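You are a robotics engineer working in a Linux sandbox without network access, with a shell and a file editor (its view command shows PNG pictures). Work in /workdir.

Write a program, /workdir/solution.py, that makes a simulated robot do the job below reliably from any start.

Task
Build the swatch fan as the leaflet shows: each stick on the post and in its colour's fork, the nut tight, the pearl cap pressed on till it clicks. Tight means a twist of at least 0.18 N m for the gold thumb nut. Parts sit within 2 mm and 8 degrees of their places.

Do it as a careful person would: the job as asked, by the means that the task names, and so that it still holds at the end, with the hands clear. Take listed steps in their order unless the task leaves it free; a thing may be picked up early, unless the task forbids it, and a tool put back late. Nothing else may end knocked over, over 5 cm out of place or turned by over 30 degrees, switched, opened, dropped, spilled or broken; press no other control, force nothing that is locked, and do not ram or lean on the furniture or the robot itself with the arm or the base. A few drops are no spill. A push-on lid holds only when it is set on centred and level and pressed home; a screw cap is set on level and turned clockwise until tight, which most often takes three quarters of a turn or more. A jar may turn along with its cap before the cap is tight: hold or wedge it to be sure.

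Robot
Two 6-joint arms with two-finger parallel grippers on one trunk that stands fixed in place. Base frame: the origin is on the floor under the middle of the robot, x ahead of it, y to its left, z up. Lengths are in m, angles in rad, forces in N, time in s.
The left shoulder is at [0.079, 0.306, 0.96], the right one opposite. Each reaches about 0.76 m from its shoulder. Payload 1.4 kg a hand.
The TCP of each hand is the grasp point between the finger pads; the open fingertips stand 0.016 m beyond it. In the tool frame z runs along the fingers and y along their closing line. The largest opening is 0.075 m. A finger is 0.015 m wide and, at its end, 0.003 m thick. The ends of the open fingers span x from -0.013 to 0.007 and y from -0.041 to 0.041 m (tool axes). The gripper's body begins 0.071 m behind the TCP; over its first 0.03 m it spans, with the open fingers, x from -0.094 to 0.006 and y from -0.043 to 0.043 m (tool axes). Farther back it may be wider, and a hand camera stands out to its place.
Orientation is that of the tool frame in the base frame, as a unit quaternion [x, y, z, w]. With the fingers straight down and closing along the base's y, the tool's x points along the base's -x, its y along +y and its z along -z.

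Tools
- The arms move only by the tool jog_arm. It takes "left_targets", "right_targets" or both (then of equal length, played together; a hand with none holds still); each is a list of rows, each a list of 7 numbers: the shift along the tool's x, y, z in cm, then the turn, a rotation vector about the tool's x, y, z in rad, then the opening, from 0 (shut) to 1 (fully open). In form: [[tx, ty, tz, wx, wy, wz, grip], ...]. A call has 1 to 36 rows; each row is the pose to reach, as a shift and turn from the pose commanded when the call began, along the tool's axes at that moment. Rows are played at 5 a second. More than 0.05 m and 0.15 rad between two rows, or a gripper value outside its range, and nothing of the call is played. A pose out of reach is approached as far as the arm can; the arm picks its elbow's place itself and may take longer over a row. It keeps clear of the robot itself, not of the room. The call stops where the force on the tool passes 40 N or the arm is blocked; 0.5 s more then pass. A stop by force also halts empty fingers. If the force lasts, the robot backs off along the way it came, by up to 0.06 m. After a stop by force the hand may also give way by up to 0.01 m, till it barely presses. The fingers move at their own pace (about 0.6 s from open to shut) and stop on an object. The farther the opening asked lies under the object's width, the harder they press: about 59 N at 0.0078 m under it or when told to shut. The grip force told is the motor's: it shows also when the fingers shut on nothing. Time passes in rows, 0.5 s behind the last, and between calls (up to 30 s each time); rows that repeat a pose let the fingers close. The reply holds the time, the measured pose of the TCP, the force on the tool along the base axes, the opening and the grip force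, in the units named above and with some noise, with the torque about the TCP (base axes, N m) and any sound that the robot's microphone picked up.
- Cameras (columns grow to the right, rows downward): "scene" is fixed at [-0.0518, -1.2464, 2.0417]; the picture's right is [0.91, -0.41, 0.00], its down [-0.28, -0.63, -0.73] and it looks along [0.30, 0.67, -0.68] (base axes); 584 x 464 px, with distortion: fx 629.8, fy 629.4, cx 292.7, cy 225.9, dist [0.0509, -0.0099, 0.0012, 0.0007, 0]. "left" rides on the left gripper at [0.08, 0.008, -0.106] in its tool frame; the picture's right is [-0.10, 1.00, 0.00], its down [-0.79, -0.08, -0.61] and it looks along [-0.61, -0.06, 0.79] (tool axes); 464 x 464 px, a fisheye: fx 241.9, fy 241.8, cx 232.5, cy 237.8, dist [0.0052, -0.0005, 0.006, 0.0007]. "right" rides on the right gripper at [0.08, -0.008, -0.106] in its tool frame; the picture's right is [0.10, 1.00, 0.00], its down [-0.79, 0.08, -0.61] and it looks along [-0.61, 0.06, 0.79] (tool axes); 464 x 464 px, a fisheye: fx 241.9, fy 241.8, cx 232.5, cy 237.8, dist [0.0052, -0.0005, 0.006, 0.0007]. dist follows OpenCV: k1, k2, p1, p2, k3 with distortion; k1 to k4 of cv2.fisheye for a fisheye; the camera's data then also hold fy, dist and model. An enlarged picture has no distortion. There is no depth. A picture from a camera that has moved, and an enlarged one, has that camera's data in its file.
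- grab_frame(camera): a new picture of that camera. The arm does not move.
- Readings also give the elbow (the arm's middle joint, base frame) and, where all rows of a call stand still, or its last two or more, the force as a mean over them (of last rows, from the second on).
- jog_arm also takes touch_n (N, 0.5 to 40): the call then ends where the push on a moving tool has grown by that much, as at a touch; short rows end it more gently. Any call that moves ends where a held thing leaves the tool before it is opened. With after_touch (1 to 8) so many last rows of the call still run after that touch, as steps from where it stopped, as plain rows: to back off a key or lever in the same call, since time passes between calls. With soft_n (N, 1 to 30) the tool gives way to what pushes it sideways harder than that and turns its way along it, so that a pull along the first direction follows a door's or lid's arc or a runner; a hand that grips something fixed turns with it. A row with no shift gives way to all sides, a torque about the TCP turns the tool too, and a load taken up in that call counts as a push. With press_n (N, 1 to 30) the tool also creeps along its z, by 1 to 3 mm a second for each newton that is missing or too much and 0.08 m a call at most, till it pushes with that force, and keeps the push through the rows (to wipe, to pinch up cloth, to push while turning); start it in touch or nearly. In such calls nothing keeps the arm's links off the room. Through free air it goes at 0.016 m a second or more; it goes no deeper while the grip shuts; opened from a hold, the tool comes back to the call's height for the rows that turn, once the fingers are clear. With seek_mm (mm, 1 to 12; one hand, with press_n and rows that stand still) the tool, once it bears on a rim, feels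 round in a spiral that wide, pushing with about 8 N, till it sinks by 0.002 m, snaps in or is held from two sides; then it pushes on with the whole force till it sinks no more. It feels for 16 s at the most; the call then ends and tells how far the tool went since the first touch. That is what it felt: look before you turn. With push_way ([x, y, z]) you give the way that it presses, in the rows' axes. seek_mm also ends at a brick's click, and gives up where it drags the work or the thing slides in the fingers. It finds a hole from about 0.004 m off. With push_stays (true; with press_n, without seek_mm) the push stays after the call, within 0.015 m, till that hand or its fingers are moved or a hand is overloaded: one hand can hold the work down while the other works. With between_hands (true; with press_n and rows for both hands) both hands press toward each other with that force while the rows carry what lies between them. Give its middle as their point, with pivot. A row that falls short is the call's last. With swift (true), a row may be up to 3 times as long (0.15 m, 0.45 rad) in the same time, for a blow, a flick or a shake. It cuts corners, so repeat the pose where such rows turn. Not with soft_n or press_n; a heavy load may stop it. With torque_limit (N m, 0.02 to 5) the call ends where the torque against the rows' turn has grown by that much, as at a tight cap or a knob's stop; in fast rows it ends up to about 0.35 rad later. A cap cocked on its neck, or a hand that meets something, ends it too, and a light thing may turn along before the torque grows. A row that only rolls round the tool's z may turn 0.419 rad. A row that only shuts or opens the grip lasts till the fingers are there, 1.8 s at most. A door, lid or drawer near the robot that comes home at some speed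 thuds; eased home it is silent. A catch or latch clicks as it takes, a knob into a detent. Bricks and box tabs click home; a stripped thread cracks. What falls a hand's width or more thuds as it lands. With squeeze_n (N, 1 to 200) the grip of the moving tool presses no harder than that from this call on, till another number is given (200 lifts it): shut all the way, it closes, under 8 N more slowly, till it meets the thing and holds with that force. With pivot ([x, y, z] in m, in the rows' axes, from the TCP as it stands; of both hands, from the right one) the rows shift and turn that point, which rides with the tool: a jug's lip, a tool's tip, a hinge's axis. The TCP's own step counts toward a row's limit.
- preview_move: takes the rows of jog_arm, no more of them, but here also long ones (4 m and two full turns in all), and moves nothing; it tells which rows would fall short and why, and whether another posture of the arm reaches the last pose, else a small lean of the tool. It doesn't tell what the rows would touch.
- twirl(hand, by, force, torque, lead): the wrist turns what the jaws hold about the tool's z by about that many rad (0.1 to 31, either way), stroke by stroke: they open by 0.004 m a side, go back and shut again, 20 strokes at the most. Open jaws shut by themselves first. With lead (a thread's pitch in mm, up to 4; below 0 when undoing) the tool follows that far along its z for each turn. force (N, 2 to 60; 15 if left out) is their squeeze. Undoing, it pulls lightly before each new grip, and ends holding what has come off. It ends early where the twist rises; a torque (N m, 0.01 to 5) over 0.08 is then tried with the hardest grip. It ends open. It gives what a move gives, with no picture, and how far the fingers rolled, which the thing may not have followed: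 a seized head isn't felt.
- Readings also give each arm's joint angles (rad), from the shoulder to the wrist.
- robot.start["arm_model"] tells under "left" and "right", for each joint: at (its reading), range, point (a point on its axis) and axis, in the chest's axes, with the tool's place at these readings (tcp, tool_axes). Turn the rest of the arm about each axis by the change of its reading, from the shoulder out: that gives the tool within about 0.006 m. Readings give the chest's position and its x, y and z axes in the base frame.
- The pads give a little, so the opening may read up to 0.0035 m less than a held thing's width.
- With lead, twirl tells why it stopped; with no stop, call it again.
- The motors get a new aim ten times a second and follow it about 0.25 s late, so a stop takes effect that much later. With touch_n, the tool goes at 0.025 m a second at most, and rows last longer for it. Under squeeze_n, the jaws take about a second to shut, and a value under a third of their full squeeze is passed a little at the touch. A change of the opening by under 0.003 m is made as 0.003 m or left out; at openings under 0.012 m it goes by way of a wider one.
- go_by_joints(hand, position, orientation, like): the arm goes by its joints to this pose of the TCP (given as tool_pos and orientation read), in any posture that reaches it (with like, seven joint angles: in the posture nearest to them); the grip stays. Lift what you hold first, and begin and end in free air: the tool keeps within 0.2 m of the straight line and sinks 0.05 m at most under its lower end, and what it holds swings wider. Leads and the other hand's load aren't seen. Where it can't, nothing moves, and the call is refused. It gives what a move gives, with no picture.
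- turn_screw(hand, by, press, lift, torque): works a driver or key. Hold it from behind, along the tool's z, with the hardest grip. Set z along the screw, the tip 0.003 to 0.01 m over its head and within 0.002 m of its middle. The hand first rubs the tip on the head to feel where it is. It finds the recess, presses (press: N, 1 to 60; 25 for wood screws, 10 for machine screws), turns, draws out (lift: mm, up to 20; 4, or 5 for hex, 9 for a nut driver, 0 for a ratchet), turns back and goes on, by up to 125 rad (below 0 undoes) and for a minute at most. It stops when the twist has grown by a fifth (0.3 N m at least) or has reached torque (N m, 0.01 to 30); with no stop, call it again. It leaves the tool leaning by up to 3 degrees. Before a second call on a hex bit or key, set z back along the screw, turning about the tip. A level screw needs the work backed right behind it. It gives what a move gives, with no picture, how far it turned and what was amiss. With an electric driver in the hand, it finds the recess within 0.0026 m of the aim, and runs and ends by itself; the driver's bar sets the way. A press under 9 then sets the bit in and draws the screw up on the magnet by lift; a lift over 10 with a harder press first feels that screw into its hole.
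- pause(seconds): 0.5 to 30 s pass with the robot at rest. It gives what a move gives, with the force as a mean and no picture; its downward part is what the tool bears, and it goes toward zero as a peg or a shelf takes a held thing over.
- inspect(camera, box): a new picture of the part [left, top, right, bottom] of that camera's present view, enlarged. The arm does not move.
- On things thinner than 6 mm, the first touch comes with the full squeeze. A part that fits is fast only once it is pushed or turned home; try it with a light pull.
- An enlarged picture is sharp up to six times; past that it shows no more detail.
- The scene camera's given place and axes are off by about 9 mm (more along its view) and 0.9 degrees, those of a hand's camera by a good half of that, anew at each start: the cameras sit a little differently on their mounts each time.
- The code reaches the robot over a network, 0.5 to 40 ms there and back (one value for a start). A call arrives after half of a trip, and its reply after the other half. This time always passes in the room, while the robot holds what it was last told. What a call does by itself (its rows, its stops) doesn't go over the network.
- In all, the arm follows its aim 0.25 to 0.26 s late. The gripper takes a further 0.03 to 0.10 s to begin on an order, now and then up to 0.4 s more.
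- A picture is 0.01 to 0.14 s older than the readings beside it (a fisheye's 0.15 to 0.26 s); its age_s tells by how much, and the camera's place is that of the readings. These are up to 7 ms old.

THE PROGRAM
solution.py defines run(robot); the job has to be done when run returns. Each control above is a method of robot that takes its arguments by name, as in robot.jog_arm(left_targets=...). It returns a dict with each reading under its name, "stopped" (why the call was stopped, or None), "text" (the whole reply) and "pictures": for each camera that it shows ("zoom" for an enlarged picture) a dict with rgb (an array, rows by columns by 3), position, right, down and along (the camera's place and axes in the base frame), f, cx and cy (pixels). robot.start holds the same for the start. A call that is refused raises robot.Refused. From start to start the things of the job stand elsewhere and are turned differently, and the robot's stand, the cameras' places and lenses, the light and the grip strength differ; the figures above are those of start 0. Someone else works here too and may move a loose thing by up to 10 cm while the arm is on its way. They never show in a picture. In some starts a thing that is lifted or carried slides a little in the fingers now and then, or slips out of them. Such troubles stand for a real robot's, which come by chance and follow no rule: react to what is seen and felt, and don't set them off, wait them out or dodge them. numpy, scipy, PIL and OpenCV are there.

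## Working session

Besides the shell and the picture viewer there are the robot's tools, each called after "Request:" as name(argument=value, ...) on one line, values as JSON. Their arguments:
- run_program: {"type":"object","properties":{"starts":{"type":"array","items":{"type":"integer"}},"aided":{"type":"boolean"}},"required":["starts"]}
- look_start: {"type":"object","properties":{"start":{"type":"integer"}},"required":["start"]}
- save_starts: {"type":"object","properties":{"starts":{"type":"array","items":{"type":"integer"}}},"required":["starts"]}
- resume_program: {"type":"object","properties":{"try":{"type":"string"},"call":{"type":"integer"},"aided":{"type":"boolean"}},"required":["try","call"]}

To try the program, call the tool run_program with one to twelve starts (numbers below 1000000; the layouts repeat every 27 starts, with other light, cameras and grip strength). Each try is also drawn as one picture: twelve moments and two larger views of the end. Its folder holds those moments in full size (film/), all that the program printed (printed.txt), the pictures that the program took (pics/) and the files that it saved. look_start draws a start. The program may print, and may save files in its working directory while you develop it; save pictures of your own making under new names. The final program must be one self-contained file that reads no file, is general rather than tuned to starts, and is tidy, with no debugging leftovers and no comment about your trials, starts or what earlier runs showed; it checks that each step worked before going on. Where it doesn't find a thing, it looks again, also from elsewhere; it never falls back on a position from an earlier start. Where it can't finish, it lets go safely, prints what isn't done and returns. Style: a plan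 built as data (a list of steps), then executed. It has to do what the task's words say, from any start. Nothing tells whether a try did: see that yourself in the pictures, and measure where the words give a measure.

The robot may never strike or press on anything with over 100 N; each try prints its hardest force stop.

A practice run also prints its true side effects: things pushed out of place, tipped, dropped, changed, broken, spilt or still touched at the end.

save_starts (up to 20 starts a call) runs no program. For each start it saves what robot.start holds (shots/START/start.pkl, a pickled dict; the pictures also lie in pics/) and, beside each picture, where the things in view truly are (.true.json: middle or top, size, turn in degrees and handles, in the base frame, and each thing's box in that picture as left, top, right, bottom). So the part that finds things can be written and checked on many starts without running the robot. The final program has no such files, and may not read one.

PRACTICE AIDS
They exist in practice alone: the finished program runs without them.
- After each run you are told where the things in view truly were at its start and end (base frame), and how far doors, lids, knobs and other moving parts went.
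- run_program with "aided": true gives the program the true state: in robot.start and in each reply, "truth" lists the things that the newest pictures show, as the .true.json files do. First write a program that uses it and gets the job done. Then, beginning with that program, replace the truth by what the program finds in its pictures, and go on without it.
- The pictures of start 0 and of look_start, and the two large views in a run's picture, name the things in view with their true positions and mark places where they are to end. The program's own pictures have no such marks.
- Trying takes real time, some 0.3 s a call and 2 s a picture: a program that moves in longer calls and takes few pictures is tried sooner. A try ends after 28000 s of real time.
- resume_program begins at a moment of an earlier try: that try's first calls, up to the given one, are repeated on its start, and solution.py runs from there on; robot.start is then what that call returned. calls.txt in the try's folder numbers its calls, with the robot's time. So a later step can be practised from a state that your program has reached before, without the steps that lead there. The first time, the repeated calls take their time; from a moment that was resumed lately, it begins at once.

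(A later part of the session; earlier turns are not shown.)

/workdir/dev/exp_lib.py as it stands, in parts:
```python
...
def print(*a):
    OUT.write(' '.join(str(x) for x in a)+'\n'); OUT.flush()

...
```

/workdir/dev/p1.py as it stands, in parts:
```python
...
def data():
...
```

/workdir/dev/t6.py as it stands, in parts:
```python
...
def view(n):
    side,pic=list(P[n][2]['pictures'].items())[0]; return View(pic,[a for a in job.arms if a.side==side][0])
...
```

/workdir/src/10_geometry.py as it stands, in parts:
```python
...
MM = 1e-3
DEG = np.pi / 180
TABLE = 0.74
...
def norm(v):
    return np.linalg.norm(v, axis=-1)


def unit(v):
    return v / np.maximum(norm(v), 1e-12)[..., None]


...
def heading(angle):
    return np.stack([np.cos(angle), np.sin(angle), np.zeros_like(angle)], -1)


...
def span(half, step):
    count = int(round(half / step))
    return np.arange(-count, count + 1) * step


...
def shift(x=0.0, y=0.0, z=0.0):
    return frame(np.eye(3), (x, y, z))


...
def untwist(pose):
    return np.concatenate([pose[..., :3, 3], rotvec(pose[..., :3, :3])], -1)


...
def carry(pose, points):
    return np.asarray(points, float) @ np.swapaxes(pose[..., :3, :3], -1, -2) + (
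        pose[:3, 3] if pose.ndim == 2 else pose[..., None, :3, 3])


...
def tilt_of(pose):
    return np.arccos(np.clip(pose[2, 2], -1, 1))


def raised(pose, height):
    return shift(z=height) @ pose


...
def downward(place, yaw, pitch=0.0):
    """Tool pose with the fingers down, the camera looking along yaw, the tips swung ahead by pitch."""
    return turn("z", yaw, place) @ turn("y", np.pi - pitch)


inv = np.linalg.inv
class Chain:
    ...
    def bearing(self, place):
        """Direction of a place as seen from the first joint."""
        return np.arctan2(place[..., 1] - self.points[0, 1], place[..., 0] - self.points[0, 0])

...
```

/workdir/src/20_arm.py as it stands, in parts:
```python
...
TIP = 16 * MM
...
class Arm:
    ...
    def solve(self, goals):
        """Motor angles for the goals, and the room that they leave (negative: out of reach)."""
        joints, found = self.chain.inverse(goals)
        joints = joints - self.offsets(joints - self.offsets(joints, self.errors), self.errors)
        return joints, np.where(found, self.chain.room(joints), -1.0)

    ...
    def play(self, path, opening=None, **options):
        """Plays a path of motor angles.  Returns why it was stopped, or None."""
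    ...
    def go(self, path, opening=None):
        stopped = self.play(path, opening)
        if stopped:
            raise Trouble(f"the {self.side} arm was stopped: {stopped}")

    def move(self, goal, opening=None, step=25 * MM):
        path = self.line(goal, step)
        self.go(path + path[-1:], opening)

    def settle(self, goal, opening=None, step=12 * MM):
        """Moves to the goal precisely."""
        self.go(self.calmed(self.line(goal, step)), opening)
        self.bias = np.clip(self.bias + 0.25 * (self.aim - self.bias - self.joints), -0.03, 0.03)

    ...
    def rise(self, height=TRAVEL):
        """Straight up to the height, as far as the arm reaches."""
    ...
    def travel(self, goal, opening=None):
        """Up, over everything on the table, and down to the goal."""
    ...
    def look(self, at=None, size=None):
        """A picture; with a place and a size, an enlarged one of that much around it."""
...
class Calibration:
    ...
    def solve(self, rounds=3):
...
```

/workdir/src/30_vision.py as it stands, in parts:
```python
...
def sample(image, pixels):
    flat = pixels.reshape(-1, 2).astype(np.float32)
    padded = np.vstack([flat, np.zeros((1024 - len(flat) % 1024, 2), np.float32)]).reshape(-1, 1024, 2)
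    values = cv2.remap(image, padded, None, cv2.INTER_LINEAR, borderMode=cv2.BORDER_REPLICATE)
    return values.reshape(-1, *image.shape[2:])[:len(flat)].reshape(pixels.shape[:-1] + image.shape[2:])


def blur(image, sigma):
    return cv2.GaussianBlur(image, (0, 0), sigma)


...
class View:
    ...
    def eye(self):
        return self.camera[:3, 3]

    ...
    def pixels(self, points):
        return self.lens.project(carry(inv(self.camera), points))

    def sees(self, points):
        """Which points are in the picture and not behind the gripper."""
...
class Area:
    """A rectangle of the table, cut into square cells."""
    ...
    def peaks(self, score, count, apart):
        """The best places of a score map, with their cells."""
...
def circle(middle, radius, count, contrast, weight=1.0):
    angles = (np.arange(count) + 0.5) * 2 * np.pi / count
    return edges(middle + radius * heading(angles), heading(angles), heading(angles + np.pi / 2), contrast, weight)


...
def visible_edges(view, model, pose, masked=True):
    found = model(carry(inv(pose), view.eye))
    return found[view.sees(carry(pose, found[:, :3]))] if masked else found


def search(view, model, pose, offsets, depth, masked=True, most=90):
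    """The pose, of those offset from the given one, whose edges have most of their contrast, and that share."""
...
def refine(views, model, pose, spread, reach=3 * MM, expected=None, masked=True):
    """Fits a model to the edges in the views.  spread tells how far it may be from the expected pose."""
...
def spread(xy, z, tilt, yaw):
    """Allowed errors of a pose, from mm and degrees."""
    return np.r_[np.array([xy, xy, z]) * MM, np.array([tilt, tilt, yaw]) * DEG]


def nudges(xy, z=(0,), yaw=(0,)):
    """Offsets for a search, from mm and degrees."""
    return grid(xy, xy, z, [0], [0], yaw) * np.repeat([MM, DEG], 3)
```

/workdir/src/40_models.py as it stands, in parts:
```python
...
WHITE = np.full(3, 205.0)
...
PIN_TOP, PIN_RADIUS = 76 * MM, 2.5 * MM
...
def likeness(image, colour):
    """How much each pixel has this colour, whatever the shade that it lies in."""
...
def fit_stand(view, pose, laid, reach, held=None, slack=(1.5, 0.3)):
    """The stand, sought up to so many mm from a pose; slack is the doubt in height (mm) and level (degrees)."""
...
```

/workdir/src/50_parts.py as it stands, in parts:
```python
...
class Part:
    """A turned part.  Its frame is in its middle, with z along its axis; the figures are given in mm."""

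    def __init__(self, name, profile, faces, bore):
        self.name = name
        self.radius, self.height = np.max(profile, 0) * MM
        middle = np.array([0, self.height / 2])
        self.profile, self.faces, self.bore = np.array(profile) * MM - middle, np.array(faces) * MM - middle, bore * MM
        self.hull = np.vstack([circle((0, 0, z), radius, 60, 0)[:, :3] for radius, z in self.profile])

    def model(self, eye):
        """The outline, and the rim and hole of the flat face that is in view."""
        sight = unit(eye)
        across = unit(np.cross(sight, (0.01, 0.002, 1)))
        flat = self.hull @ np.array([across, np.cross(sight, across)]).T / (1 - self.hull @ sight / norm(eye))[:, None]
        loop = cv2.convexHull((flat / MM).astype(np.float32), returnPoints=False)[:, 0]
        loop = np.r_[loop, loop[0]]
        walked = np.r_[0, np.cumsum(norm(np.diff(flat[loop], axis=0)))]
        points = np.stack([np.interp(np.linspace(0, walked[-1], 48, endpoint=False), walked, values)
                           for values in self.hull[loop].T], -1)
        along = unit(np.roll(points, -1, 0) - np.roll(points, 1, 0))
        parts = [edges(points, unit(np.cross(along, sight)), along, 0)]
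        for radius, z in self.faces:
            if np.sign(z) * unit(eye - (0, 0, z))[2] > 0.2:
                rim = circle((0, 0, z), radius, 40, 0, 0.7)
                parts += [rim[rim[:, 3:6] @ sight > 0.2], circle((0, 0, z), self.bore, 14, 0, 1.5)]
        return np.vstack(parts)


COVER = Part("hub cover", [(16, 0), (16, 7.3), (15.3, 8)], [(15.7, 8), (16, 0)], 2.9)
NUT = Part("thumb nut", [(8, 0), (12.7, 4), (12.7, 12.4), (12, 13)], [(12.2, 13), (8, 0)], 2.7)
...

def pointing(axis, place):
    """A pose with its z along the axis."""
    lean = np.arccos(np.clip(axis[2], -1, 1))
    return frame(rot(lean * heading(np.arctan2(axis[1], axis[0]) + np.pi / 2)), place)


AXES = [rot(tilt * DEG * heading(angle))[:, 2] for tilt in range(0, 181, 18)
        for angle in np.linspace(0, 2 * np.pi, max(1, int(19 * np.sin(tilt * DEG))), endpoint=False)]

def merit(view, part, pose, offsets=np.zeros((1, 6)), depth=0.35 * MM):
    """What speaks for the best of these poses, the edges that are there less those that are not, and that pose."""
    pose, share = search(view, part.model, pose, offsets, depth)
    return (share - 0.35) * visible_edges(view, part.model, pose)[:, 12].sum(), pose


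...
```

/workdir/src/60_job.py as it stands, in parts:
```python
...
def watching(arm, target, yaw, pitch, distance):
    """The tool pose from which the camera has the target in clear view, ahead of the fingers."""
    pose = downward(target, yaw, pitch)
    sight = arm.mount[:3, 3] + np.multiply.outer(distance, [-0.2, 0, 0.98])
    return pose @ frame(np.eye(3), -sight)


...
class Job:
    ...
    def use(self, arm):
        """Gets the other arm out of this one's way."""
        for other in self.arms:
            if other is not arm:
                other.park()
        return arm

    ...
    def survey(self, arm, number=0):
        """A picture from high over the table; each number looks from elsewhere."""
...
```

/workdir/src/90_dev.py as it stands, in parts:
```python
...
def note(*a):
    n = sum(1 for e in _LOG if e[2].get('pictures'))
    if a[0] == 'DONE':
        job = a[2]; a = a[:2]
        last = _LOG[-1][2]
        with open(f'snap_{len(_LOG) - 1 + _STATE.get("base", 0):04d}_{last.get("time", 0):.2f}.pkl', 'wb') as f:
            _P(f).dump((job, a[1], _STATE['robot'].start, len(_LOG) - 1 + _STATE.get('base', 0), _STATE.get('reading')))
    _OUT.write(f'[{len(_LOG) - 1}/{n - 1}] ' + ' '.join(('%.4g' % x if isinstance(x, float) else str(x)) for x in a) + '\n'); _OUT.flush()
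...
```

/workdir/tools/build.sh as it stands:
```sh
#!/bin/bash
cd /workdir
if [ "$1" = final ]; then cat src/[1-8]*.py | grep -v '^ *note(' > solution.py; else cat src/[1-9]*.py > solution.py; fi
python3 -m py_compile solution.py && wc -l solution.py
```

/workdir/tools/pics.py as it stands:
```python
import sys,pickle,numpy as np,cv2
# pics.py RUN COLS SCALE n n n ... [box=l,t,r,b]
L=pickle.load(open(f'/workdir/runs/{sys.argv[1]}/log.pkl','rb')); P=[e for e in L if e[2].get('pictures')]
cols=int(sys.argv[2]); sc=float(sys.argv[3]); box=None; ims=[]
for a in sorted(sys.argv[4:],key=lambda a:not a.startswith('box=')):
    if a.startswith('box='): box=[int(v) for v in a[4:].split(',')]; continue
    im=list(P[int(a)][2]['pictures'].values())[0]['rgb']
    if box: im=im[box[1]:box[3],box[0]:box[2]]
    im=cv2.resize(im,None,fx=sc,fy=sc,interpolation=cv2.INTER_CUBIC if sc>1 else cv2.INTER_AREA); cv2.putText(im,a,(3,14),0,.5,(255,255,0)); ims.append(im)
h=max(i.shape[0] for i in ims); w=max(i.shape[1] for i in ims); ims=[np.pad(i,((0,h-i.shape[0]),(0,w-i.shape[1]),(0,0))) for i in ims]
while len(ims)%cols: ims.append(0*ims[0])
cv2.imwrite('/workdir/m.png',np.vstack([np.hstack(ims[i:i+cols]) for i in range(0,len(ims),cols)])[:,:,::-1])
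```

```bash
cd /workdir; python3 - <<'E'
from tools.ed import sub
sub('50_parts.py',[('def __init__(self, name, profile, faces, bore):\n        self.name = name','def __init__(self, name, profile, faces, bore, hole):\n        self.name, self.hole = name, hole'),
('rim = circle((0, 0, z), radius, 40, 0, 0.7)','rim = circle((0, 0, z), radius, 40, 0, 0.5)'),
('circle((0, 0, z), self.bore, 14, 0, 1.5)','circle((0, 0, z), self.bore, 14, self.hole, 1.5)'),
(('COVER = Part','\n\ndef pointing'),'''COVER = Part("hub cover", [(15.6, 0), (16, 0.4), (16, 7.6), (15.6, 8)], [(15.6, 8), (15.6, 0)], 3.0, 0)
NUT = Part("thumb nut", [(8, 0), (12.7, 5), (12.7, 12.3), (12, 13)], [(12, 13), (8, 0)], 2.7, (-45, -45, -10))
CAP = Part("pearl cap", [(7.9, 0), (8.5, 0.6), (8.5, 12), (6.4, 16), (1, 18)], [(7.7, 0)], 2.85, -30)
''')])
s=open('/workdir/src/50_parts.py').read()
s+='''

def round_spots(view, part, area, count):
    """Places in the picture with a round outline of the part's size and about its colour, best first."""
    points = area.points(TABLE + 6 * MM + part.height / 2)
    shown = view.sees(points)
    middles = view.pixels(points[shown])
    radii = (1.04 * part.radius * view.lens.focal[0] / norm(points[shown] - view.eye))[:, None, None]
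    light = blur(np.log(view.image + 12), 0.8)
    slopes = [cv2.Sobel(light, -1, *order, scale=1 / 8) for order in ((1, 0), (0, 1))]
    ways = heading(np.arange(20) * np.pi / 10)[:, :2]
    rim = 0
    for way in ways:
        across, along = (norm(slopes[0] * x + slopes[1] * y) for x, y in (way, (way[1], -way[0])))
        edge = np.clip((across - along) / 0.05, -0.5, 1).astype(np.float32)
        rim = rim + sample(edge, middles[:, None] + radii * np.outer([0.92, 1.0, 1.1], way)).max(1) / len(ways)
    inner = sample(blur(view.image, 1.0), middles[:, None] + 0.55 * radii * ways[::2])
    score = np.zeros(shown.shape)
    score[shown] = rim * (0.4 + 0.6 * part.looks(inner).mean(1))
    return [(np.r_[place, points[0, 0, 2]], score[cell]) for place, cell in area.peaks(score, count, 18 * MM)]
'''
open('/workdir/src/50_parts.py','w').write(s)
E
cd dev; python3 p1.py | grep ' c'
cat > p3.py <<'E'
from lib import *
import lib
out={}
for r in ('014_start1','014_start10','014_start21','014_start3','014_start5','014_start6'):
    snap=sorted(glob.glob(f'/workdir/runs/{r}/snap_*'))[1]
    class U(pickle.Unpickler):
        def persistent_load(s,n): return None if n=='_robot' else getattr(lib,n)
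        def find_class(s,m,n): return getattr(lib,n) if hasattr(lib,n) and m not in('numpy','builtins') and 'numpy' not in m else super().find_class(m,n)
    job=U(open(snap,'rb')).load()[0]; s=int(r.split('start')[1]); T={}
    for f in glob.glob(f'/workdir/shots/{s}/pics/*.true.json'):
        for t in json.load(open(f))['things']: T[t['name']]=t
    d=job.stand[:3,3]-np.r_[T['swatch fan stand']['centre'][:2],TABLE]; print(r,d,len(job.surveys))
    out[r]=(job.surveys,{n:np.array(T[k]['centre'])+d for n,k in(('h','hub cover'),('n','gold thumb nut'),('c','pearl cap'))},job.stand)
    for v in job.surveys:
        if v.arm.side!='right': continue
        o=[]
        for n,p in out[r][1].items():
            if v.sees(p[None])[0]:
                px=v.pixels(p+ {'h':.009,'n':.007,'c':.003}[n]*heading(np.arange(8)*.8)); o.append(n+str(np.median(sample(v.image,px),0).round().astype(int)))
        print('   ',*o)
pickle.dump(out,open('p3.pkl','wb'))
E
python3 p3.py
```

```text
3 c0 sup 0.94 n45 merit 31.1 tilt 69 true 90 [ 0.371 -4.75   5.18 ] 0.9s
3 c1 sup 0.61 n41 merit 31.3 tilt 74 true 90 [ 8.012  4.892 -7.333] 1.2s
5 c0 sup 0.98 n47 merit 31.2 tilt 2 true 0 [-7.878  2.203 -4.668] 0.9s
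5 c1 sup 1.00 n48 merit 31.2 tilt 3 true 0 [-5.223  0.525 -6.467] 1.1s
10 c0 sup 0.99 n79 merit 48.7 tilt 132 true 132 [ 0.489  4.684 -6.801] 1.1s
10 c1 sup 0.99 n77 merit 48.0 tilt 132 true 132 [ 1.951  7.679 -6.571] 0.9s
19 c0 sup 1.00 n48 merit 30.9 tilt 3 true 0 [ 1.084  6.212 -3.145] 1.2s
19 c1 sup 1.00 n48 merit 29.4 tilt 1 true 0 [ 1.857  8.461 -1.557] 1.2s
014_start1 [-0.009 -0.013  0.   ] 16
    h[139 125 121] n[131 101  35] c[154 124  82]
    h[155 131 123]
    h[143 122 117] n[124  93  44] c[166 158 147]
    h[128 111 106] n[121  91  36]
    h[132 113 107] n[126  96  42]
    h[154 129 122]
    h[148 126 118]
    h[113  95  87]
014_start10 [0.003 0.001 0.   ] 16
    h[111  74  62] n[85 64 23] c[158 152 150]
   
    h[104  87  79]
    h[119 100  92]
   
   
   
   
014_start21 [0.001 0.009 0.   ] 16
    h[ 74  83 135] n[113  89  40]
   
    h[ 71  81 118]
    h[96 86 98] n[120  96  54] c[158 159 159]
    h[119 104 113] n[130 103  41] c[168 167 168]
   
   
   
014_start3 [0.006 0.005 0.   ] 16
    h[147 125 118] n[139 106  36] c[184 181 180]
    c[198 195 195]
    h[109  89  78] c[130 127 126]
    c[144 141 140]
    c[174 171 171]
    c[164 161 161]
   
   
014_start5 [-0.002  0.003  0.   ] 16
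    h[110  94  88] n[67 52 18] c[137 131 128]
   
    h[136 115 107] n[87 63 18]
    h[139 118 111] n[87 63 14]
    h[138 117 109]
   
   
   
014_start6 [-0.005  0.006  0.   ] 16
    h[111  92  87] n[123  95  32] c[188 184 183]
   
    h[132 109 101] n[100  72  19] c[132 122 115]
    h[158 137 129] n[122  92  34] c[166 162 158]
    h[187 164 154]
   
    h[167 148 143]
    h[254 260 250] n[165 133  55]
```

```bash
cd /workdir; python3 - <<'E'
from tools.ed import sub
sub('50_parts.py',[('def __init__(self, name, profile, faces, bore, hole):\n        self.name, self.hole = name, hole','def __init__(self, name, colour, profile, faces, bore):\n        self.name, self.colour = name, colour'),
('self.bore, 14, self.hole, 1.5','self.bore, 14, 0, 1.5'),
('rim = circle((0, 0, z), radius, 40, 0, 0.5)','rim = circle((0, 0, z), radius, 40, 0, 0.7)'),
(('COVER = Part','\n\ndef pointing'),'''COVER = Part("hub cover", (140, 115, 108), [(15.6, 0), (16, 0.4), (16, 7.6), (15.6, 8)], [(15.6, 8), (15.6, 0)], 3.0)
NUT = Part("thumb nut", (125, 95, 32), [(8, 0), (12.7, 5), (12.7, 12.3), (12, 13)], [(12, 13), (8, 0)], 2.7)
CAP = Part("pearl cap", WHITE, [(7.9, 0), (8.5, 0.6), (8.5, 12), (6.4, 16), (1, 18)], [(7.7, 0)], 2.85)
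'''),
('part.looks(inner)','likeness(inner, part.colour)'),
(('def merit(','def round_spots'),'''def sharpness(view, part, pose):
    """How crisp the picture is, from 0 to 1, at each of the part's edges, and their weights.  Shading does not count."""
    found = visible_edges(view, part.model, pose)
    points = carry(pose, found[:, :3])
    pixels = view.pixels(points)
    normal = unit(view.pixels(points + 1e-4 * found[:, 6:9] @ pose[:3, :3].T) - pixels)[:, ::-1] * [1, -1]
    step = max(0.25 * MM * view.lens.focal[0] / norm(view.eye - pose[:3, 3]), 1)
    light = blur(np.log(view.image + 12), 0.6 * step)
    lines = sample(light, pixels[:, None] + step * np.arange(-4, 5)[:, None] * normal[:, None])
    crisp = norm(1.5 * (lines[:, 2:5] - lines[:, 4:7]) - 0.5 * (lines[:, :3] - lines[:, 6:])).max(1)
    return np.clip((crisp - 0.02) / 0.05, 0, 1), found[:, 12]


def merit(view, part, pose):
    """What speaks for a pose: the edges that are there less those that are not."""
    crisp, weights = sharpness(view, part, pose)
    return (crisp - 0.5) @ weights


def locate(view, part, pose, reach):
    """The part, lying as in the pose, within so many mm of it: how much speaks for it, and where."""
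    offsets = nudges(span(reach, 1))
    offsets[:, :3] = offsets[:, :3] @ pose[:3, :3]
    pose, share = search(view, part.model, pose, offsets, 0.8 * MM)
    return (share - 0.55) * visible_edges(view, part.model, pose)[:, 12].sum(), pose


def find_part(views, part, places, reach):
    """The part near a place given for each view, however it lies: a fit for each view."""
    tries = [[locate(view, part, pointing(axis, place), reach) for view, place in zip(views, places)]
             for axis in AXES if part is not COVER or axis[2] > 0]
    tries.sort(key=lambda found: -sum(score for score, _ in found))
    upward = [found for found in tries[6:] if found[0][1][2, 2] > 0.9]
    results = [[refine([view], part.model, pose, spread(8, 8, 15, 1), 1.5 * MM) for view, (_, pose) in zip(views, found)]
               for found in tries[:6] + upward[:2]]
    return max(results, key=lambda fits: sum(merit(view, part, fit.pose) for view, fit in zip(views, fits))
               - 30 * norm(fits[0].pose[:3, 2] - fits[-1].pose[:3, 2]))


''')])
E
cat > dev/p1b.py <<'E'
from p1 import *
D=data(); ims=[]
for i in range(0,len(D),2):
    vs=[D[i][2],D[i+1][2]]; s,nm,_,part,tr=D[i]; c=np.array(tr['centre']); t=time.time()
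    Ps=[search(v,lambda eye:part.model(eye)[:48],shift(*c),nudges(span(26,1)),1.2*MM)[0][:3,3] for v in vs]
    for sel in([0],[1],[0,1]):
        fs=find_part([vs[k] for k in sel],part,[Ps[k] for k in sel],3)
        print(s,nm[0],sel,' | '.join('sup %.2f crisp %.2f merit %.1f tilt %.0f'%(f.support,np.average(sharpness(vs[k],part,f.pose)[0]),merit(vs[k],part,f.pose),tilt_of(f.pose)/DEG) for k,f in zip(sel,fs)),'true',tr['tilt'])
E
cd dev; python3 p1b.py
cat > p4.py <<'E'
from lib import *
out=pickle.load(open('p3.pkl','rb'))
for r,(vs,T,stand) in out.items():
    for v in vs:
        if v.arm.side!='right': continue
        o=[]; t=time.time()
        for n,part in(('h',COVER),('n',NUT),('c',CAP)):
            p=T[n]
            if not v.sees(p+.012*heading(np.arange(6.))).all(): continue
            sp=round_spots(v,part,Area((.28,.72),(-.5,.1),2*MM),8); d=[norm(v.pixels(q)-v.pixels(p)) for q,_ in sp]; k=int(np.argmin(d))
            o.append(f'{n} dist {norm(v.eye-p):.2f} '+(f'rank {k} {sp[k][1]:.2f} other {sp[int(k==0)][1]:.2f}' if d[k]<10 else f'MISS {sp[0][1]:.2f}'))
        if o: print(r,' | '.join(o),'%.1fs'%(time.time()-t))
E
python3 p4.py
```

```text
3 h [0] sup 0.89 crisp 0.99 merit 39.3 tilt 3 true 0
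3 h [1] sup 0.97 crisp 1.00 merit 40.4 tilt 2 true 0
3 h [0, 1] sup 0.89 crisp 0.99 merit 39.3 tilt 3 | sup 0.97 crisp 1.00 merit 40.4 tilt 2 true 0
3 n [0] sup 0.99 crisp 1.00 merit 39.4 tilt 1 true 0
3 n [1] sup 0.89 crisp 0.99 merit 39.7 tilt 2 true 0
3 n [0, 1] sup 0.94 crisp 0.99 merit 39.0 tilt 2 | sup 0.89 crisp 0.99 merit 39.7 tilt 2 true 0
3 c [0] sup 0.91 crisp 0.99 merit 40.0 tilt 92 true 90
3 c [1] sup 0.56 crisp 0.83 merit 28.7 tilt 71 true 90
3 c [0, 1] sup 0.91 crisp 0.99 merit 40.0 tilt 92 | sup 0.81 crisp 0.85 merit 28.3 tilt 92 true 90
5 h [0] sup 0.99 crisp 0.99 merit 39.3 tilt 18 true 19
5 h [1] sup 0.96 crisp 1.00 merit 40.2 tilt 17 true 19
5 h [0, 1] sup 1.00 crisp 1.00 merit 39.9 tilt 18 | sup 0.97 crisp 1.00 merit 40.1 tilt 17 true 19
5 n [0] sup 0.86 crisp 1.00 merit 39.6 tilt 51 true 52
5 n [1] sup 0.92 crisp 1.00 merit 40.1 tilt 51 true 52
5 n [0, 1] sup 0.89 crisp 1.00 merit 39.5 tilt 51 | sup 0.89 crisp 1.00 merit 40.1 tilt 51 true 52
5 c [0] sup 0.98 crisp 1.00 merit 24.0 tilt 2 true 0
5 c [1] sup 0.77 crisp 1.00 merit 24.0 tilt 64 true 0
5 c [0, 1] sup 0.98 crisp 1.00 merit 24.0 tilt 2 | sup 1.00 crisp 1.00 merit 24.0 tilt 3 true 0
10 n [0] sup 0.88 crisp 1.00 merit 39.3 tilt 36 true 35
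10 n [1] sup 0.92 crisp 1.00 merit 40.1 tilt 35 true 35
10 n [0, 1] sup 0.88 crisp 1.00 merit 39.3 tilt 36 | sup 0.89 crisp 1.00 merit 40.1 tilt 35 true 35
10 c [0] sup 0.99 crisp 1.00 merit 40.6 tilt 132 true 132
10 c [1] sup 0.98 crisp 1.00 merit 40.4 tilt 132 true 132
10 c [0, 1] sup 0.99 crisp 1.00 merit 40.4 tilt 132 | sup 0.98 crisp 1.00 merit 40.4 tilt 132 true 132
19 n [0] sup 0.95 crisp 1.00 merit 39.4 tilt 2 true 0
19 n [1] sup 0.90 crisp 1.00 merit 40.1 tilt 2 true 0
19 n [0, 1] sup 0.91 crisp 1.00 merit 39.4 tilt 3 | sup 0.89 crisp 1.00 merit 40.0 tilt 2 true 0
19 c [0] sup 1.00 crisp 1.00 merit 24.0 tilt 3 true 0
19 c [1] sup 0.83 crisp 1.00 merit 24.0 tilt 68 true 0
19 c [0, 1] sup 1.00 crisp 1.00 merit 24.0 tilt 1 | sup 1.00 crisp 1.00 merit 24.0 tilt 1 true 0
014_start1 h dist 0.43 rank 0 0.81 other 0.47 | n dist 0.32 rank 0 0.97 other 0.44 | c dist 0.31 MISS 1.00 1.5s
014_start1 h dist 0.33 rank 0 0.91 other 0.58 0.4s
014_start1 h dist 0.47 rank 5 0.43 other 0.57 | n dist 0.45 rank 0 0.96 other 0.51 | c dist 0.51 rank 7 0.61 other 0.86 1.4s
014_start1 h dist 0.43 rank 0 0.68 other 0.54 | n dist 0.40 rank 0 0.91 other 0.43 1.1s
014_start1 h dist 0.40 rank 2 0.42 other 0.52 | n dist 0.36 rank 0 0.93 other 0.48 0.9s
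014_start1 h dist 0.33 rank 0 0.81 other 0.57 0.4s
014_start1 h dist 0.36 rank 0 0.82 other 0.45 0.4s
014_start10 h dist 0.35 rank 0 0.62 other 0.58 | n dist 0.31 rank 0 0.91 other 0.72 | c dist 0.29 rank 0 0.99 other 0.86 1.5s
014_start10 h dist 0.40 rank 0 0.68 other 0.45 0.5s
014_start21 h dist 0.39 rank 2 0.46 other 0.55 0.6s
014_start21 h dist 0.49 rank 0 0.54 other 0.53 0.5s
014_start21 n dist 0.45 rank 0 0.78 other 0.59 | c dist 0.53 MISS 0.80 1.2s
014_start21 h dist 0.54 rank 0 0.49 other 0.47 | n dist 0.36 rank 1 0.67 other 0.85 | c dist 0.43 MISS 0.98 1.8s
014_start3 h dist 0.45 rank 1 0.45 other 0.52 | n dist 0.30 rank 0 0.94 other 0.73 | c dist 0.38 rank 1 0.89 other 0.89 1.6s
014_start3 h dist 0.60 rank 0 0.66 other 0.45 | c dist 0.38 rank 0 0.93 other 0.88 0.8s
014_start3 c dist 0.33 rank 0 0.99 other 0.94 0.4s
014_start3 c dist 0.24 rank 0 1.00 other 0.59 0.3s
014_start5 h dist 0.35 rank 0 0.58 other 0.41 | n dist 0.31 rank 0 0.90 other 0.69 | c dist 0.31 rank 0 1.00 other 0.91 1.7s
014_start5 h dist 0.36 rank 0 0.97 other 0.47 0.5s
014_start5 h dist 0.35 rank 0 0.90 other 0.55 | n dist 0.37 rank 0 0.89 other 0.65 1.1s
014_start5 h dist 0.30 rank 0 0.82 other 0.44 0.5s
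014_start6 h dist 0.28 rank 0 0.92 other 0.51 | n dist 0.27 rank 0 0.94 other 0.45 | c dist 0.27 rank 0 1.00 other 0.88 1.8s
014_start6 h dist 0.37 rank 0 0.67 other 0.55 | n dist 0.42 rank 0 0.95 other 0.36 | c dist 0.47 MISS 0.88 1.7s
014_start6 h dist 0.35 rank 0 0.81 other 0.46 | n dist 0.38 rank 0 0.93 other 0.72 | c dist 0.42 rank 1 0.78 other 0.83 1.5s
014_start6 h dist 0.32 rank 1 0.50 other 0.60 0.4s
```

```bash
cd /workdir; python3 - <<'E'
from tools.ed import sub
sub('50_parts.py',[
('def __init__(self, name, colour, profile, faces, bore):\n        self.name, self.colour = name, colour','def __init__(self, name, colour, profile, faces, bore, bite):\n        self.name, self.colour, self.bite = name, colour, bite * MM'),
('''"""A turned part.  Its frame is in its middle, with z along its axis; the figures are given in mm."""''','''"""A turned part.  Its frame is in its middle, with z along its axis; the figures are given in mm.

    profile and faces hold radii and heights, bite is how far past the middle the fingertips are to go.
    """'''),
(('COVER = Part','\n\ndef pointing'),'''COVER = Part("hub cover", (140, 115, 108), [(15.6, 0), (16, 0.4), (16, 7.6), (15.6, 8)], [(15.6, 8), (15.6, 0)], 3, 2.5)
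NUT = Part("thumb nut", (125, 95, 32), [(8, 0), (12.7, 5), (12.7, 12.3), (12, 13)], [(12, 13), (8, 0)], 2.7, 3.5)
CAP = Part("pearl cap", WHITE, [(7.9, 0), (8.5, 0.6), (8.5, 12), (6.4, 16), (1, 18)], [(7.7, 0)], 2.85, 6)
'''),
(('def sharpness(','def locate'),'''def quality(view, part, fit):
    """The share of a fitted part's edges that the picture shows crisply.  Shading does not count."""
    found = visible_edges(view, part.model, fit.pose)
    if len(found) < 12:
        return 0.0
    points = carry(fit.pose, found[:, :3])
    pixels = view.pixels(points)
    normal = unit(view.pixels(points + 1e-4 * found[:, 6:9] @ fit.pose[:3, :3].T) - pixels)[:, ::-1] * [1, -1]
    step = max(0.25 * MM * view.lens.focal[0] / norm(view.eye - fit.pose[:3, 3]), 1)
    light = blur(np.log(view.image + 12), 0.6 * step)
    lines = sample(light, pixels[:, None] + step * np.arange(-4, 5)[:, None] * normal[:, None])
    crisp = norm(1.5 * (lines[:, 2:5] - lines[:, 4:7]) - 0.5 * (lines[:, :3] - lines[:, 6:])).max(1)
    return fit.support * np.average(np.clip((crisp - 0.02) / 0.06, 0, 1), weights=found[:, 12])


def merit(view, part, fit):
    """What speaks for a fit: the edges that are there less those that are not."""
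    return (quality(view, part, fit) - 0.5) * visible_edges(view, part.model, fit.pose)[:, 12].sum()


'''),
('merit(view, part, fit.pose) for view','merit(view, part, fit) for view'),
('def round_spots','''def fit_part(view, part, pose, reach, slack=(1.5, 2)):
    """The part, sought up to so many mm from a pose; slack is the doubt in height (mm) and level (degrees)."""
    pose = locate(view, part, pose, reach)[1]
    return refine([view], part.model, pose, spread(8, *slack, 1), 1.5 * MM)


def sighted_from(views, fits):
    """The pose on which fits in several views agree; each tells little of the depth."""
    weights = [np.eye(3) - 0.95 * np.outer(*[unit(view.eye - fit.pose[:3, 3])] * 2) for view, fit in zip(views, fits)]
    place = np.linalg.solve(sum(weights), sum(weight @ fit.pose[:3, 3] for weight, fit in zip(weights, fits)))
    return pointing(unit(sum(fit.pose[:3, 2] for fit in fits)), place)


def round_spots''')])
E
cat > dev/hook.py <<'E'
def exp(job):
    arm=job.arms[1]
    view=job.survey(job.use(arm),0)
    P={}
    for part in (COVER,NUT,CAP):
        for place,score in round_spots(view,part,Area((.28,.72),(-.5,.1),2*MM),5):
            if norm(place[:2]-job.stand[:2,3])<.125: continue
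            z=arm.look(place,.07); f=find_part([z],part,[place],5)[0]; q=quality(z,part,f)
            note('spot',part.name,place,score,q,f.pose[:3,3]*1e3,tilt_of(f.pose)/DEG)
            if q>.65 and part not in P: P[part]=(z,f); break
    for part,(z,f) in list(P.items()):
        c=f.pose[:3,3]; arm.travel(watching(arm,c,arm.chain.bearing(c)+.6,30*DEG,.18)); z2=arm.look(c,.06)
        fs=find_part([z,z2],part,[c,c],5); P[part]=sighted_from([z,z2],fs)
        note('two',part.name,[quality(v,part,g) for v,g in zip((z,z2),fs)],[g.pose[:3,3]*1e3 for g in fs],P[part][:3,3]*1e3,tilt_of(P[part])/DEG)
    job.P={p.name:v for p,v in P.items()}
def pick(job,part,yaw):
    arm=job.arms[1]; pose=shift(*job.P[part.name][:3,3]); op=2*part.radius+10*MM
    def grip(pose): return downward(pose[:3,3]+(0,0,TIP-part.bite),yaw)
    arm.travel(raised(grip(pose),30*MM),op)
    for k in range(3):
        arm.settle(grip(pose)); v=arm.look(pose[:3,3],.06); f=fit_part(v,part,pose,4,(1,1)); pose=shift(*f.pose[:3,3])
        off=carry(inv(v.tool),pose[:3,3])-(0,0,TIP-part.bite); note('grip',quality(v,part,f),off*1e3,pose[:3,3]*1e3)
        if np.abs(off).max()<1.0*MM: break
    arm.grip(0); note('width',arm.width)
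    arm.move(raised(arm.aimed,25*MM),step=8*MM)
    held=inv(v.tool)@pose; held[1,3]=0
    v=arm.look(carry(arm.pose,held[:3,3]),.06); f=fit_part(v,part,v.tool@held,3,(1,1)); note('in hand',quality(v,part,f),untwist(inv(v.tool@held)@f.pose)*[1e3,1e3,1e3,57,57,57],(inv(v.tool)@f.pose)[:3,3]*1e3)
    job.held=inv(v.tool)@f.pose
def hover(job,part,yaw):
    arm=job.arms[1]
    def tool(h): return downward(job.stand[:3,3]+(0,0,PIN_TOP+h+part.height/2),arm.chain.bearing(job.stand[:3,3])+yaw)@shift(*-job.held[:3,3])
    arm.travel(tool(20*MM))
    for h in (20,2,2):
        arm.settle(tool(h*MM),step=6*MM); v=arm.look(); st=fit_stand(v,job.stand,10,5); job.stand=st.pose
        z=arm.look(carry(arm.pose,job.held[:3,3])-(0,0,.012),.08); f=fit_part(z,part,z.tool@job.held,3,(1,1))
        note('hover',h,round(st.support,2),st.count,quality(z,part,f),carry(inv(job.stand),f.pose[:3,3])*1e3,carry(inv(job.stand),carry(z.tool,job.held[:3,3]))*1e3,arm.reply.get('truth') and 0)
def rep(job,tag):
    arm=job.arms[1]; note(tag,'part on stand',carry(inv(job.stand),carry(arm.pose,job.held[:3,3]))*1e3,'w',arm.width,'F',arm.reply['right_ft_force'],'T',arm.reply['right_wrist_torque'],'t',arm.reply['time'])
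def down(job,part):
    arm=job.arms[1]
    arm.play([arm.aim]*3,press_n=8,seek_mm=3); rep(job,'seek'); arm.look(job.stand[:3,3]+(0,0,.06),.09)
    arm.grip(45*MM); arm.look(job.stand[:3,3]+(0,0,.06),.09); arm.rise(TABLE+.13); arm.look(job.stand[:3,3]+(0,0,.06),.09)
def plan(j):
    j.__dict__=_STATE['resumed'].__dict__
    return [('exp',exp,j),('pick',pick,j,COVER,0.),('hover',hover,j,COVER,0.),('down',down,j,COVER),('pickn',pick,j,NUT,0.),('hovern',hover,j,NUT,0.)]
E
echo /workdir/runs/014_start6/snap_0336_0.00.pkl > dev/resume.txt; tools/build.sh
```

```text
1574 solution.py
```

Request:
resume_program(try="014_start6", call=336, aided=true)

```text
start 6: the program ran to its end; ended at 650 s after 64 calls; force stops 0; side effects: sf nut is still touched; picture: runs/015_start6/film.png
truly, at the start (base frame, m): swatch fan stand middle [0.412, -0.019, 0.778], turned -104.0 degrees; red swatch stick middle [0.442, 0.196, 0.762], turned -91.0 degrees; orange swatch stick middle [0.469, -0.268, 0.762], turned -92.0 degrees; yellow swatch stick middle [0.443, 0.276, 0.762], turned -91.0 degrees; green swatch stick middle [0.47, -0.228, 0.762], turned -92.0 degrees; teal swatch stick middle [0.442, 0.156, 0.762], turned -91.0 degrees; blue swatch stick middle [0.466, -0.347, 0.762], turned -92.0 degrees; purple swatch stick middle [0.444, 0.316, 0.762], turned -91.0 degrees; pink swatch stick middle [0.467, -0.307, 0.762], turned -92.0 degrees; white swatch stick middle [0.471, -0.188, 0.762], turned -92.0 degrees; black swatch stick middle [0.443, 0.236, 0.762], turned -91.0 degrees; hub cover middle [0.376, -0.204, 0.752], turned -92.0 degrees; gold thumb nut middle [0.374, -0.264, 0.754], turned -92.0 degrees; pearl cap middle [0.372, -0.324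, 0.757], turned -92.0 degrees; stick board middle [0.451, 0.236, 0.75], turned -91.0 degrees; black powder jar middle [0.546, -0.54, 0.761], turned -90.0 degrees
truly, at the end (base frame, m): swatch fan stand middle [0.383, -0.004, 0.778], turned -72.0 degrees; red swatch stick middle [0.357, 0.046, 0.764], turned 27.0 degrees; orange swatch stick middle [0.378, 0.053, 0.766], turned 5.0 degrees; yellow swatch stick middle [0.4, 0.051, 0.768], turned -17.0 degrees; green swatch stick middle [0.419, 0.041, 0.77], turned -38.0 degrees; teal swatch stick middle [0.433, 0.023, 0.772], turned -61.0 degrees; blue swatch stick middle [0.44, 0.004, 0.774], turned -83.0 degrees; purple swatch stick middle [0.438, -0.019, 0.776], turned -105.0 degrees; pink swatch stick middle [0.429, -0.039, 0.778], turned -127.0 degrees; white swatch stick middle [0.412, -0.053, 0.78], turned -149.0 degrees; black swatch stick middle [0.392, -0.06, 0.782], turned -171.0 degrees; hub cover middle [0.383, -0.004, 0.788], turned -44.0 degrees; gold thumb nut middle [0.272, -0.418, 0.906], turned -109.0 degrees; pearl cap middle [0.372, -0.325, 0.757], turned -92.0 degrees; nut and stick board middle [0.452, -0.268, 0.75], turned -92.0 degrees; stick board middle [0.451, 0.236, 0.75], turned -91.0 degrees
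```

```bash
cd /workdir; cat runs/015_start6/out.txt; python3 tools/pics.py 015_start6 5 0.68 8 9 10 11 15 16 17 18 19 20 21 22 23 24 25
```

```text
[5/2] spot hub cover [ 0.37 -0.2   0.75] 0.9628 0.777 [ 372.81 -200.48  745.68] 2.172
[6/3] spot thumb nut [ 0.37 -0.26  0.75] 0.9372 0.7349 [ 369.27 -261.47  759.54] 3.015
[7/4] spot pearl cap [ 0.37 -0.32  0.76] 0.9977 0.9545 [ 369.1  -321.16  756.32] 2.046
[9/5] two hub cover [np.float64(0.7689154834803477), np.float64(0.9408664161736613)] [array([ 372.81, -200.17,  745.64]), array([ 370.22, -197.82,  750.37])] [ 370.65 -199.98  750.95] 1.533
[12/6] two thumb nut [np.float64(0.7835540948801265), np.float64(0.9381733612589697)] [array([ 369.2 , -261.26,  759.18]), array([ 366.15, -262.58,  757.82])] [ 368.87 -261.15  755.66] 1.086
[15/7] two pearl cap [np.float64(0.7291666666666666), np.float64(1.0)] [array([ 369.22, -321.27,  755.73]), array([ 367.75, -320.79,  755.46])] [ 368.7  -320.95  755.21] 1.483
[15/7] DONE exp
[19/8] grip 0.9875 [-0.96  1.91 -0.  ] [ 370.86 -198.13  751.52]
[21/9] grip 1 [ 0.08 -0.38 -0.11] [ 370.47 -198.19  751.77]
[22/9] width 0.0309
[24/10] in hand 1 [ 0.07  0.35 -0.16 -0.24  0.52 -0.  ] [ 0.02  0.35 13.55]
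[24/10] DONE pick
[29/12] hover 20 0.81 290 1 [ 1.35 -1.24 96.99] [ 1.28 -1.09 96.64] 0
[32/14] hover 2 0.84 291 0.9951 [-1.15 -0.75 80.12] [-1.33 -0.66 80.05] 0
[35/16] hover 2 0.82 297 1 [-0.74  2.23 84.18] [-0.77  2.34 83.89] 0
[35/16] DONE hover
[36/16]    >> jog_arm  the right tool went since the first touch: [0.0001, 0.0001, 0.0]
[36/16] seek part on stand [ 0.68  3.06 78.26] w 0.0309 F [-2.1, -2.4, 8.6] T [0.01, 0.0, -0.04] t 615.2
[41/19] DONE down
[44/20] grip 0.8865 [ 6.4   3.02 -5.15] [ 367.69 -259.67  756.32]
[46/21] grip 0.9558 [ 6.81  2.65 -5.5 ] [ 366.83 -259.18  756.87]
[48/22] grip 0.9735 [ 6.74  2.5  -5.86] [ 366.41 -258.77  757.27]
[49/22] width 0.0248
[51/23] in hand 0.9112 [-0.06  0.15 -0.23 -0.15 -0.15 -0.  ] [6.81 0.15 6.87]
[51/23] DONE pickn
[56/25] hover 20 0.82 286 0.9171 [ 3.86  0.97 86.16] [ 3.98  0.46 86.46] 0
[59/27] hover 2 0.81 293 0.9211 [ 3.94  0.56 86.33] [ 3.8   0.63 86.62] 0
[62/29] hover 2 0.79 284 0.8893 [ 3.81  0.6  86.27] [ 3.86  0.42 86.48] 0
[62/29] DONE hovern
[64/29] END real 462 cpu 15.23
```

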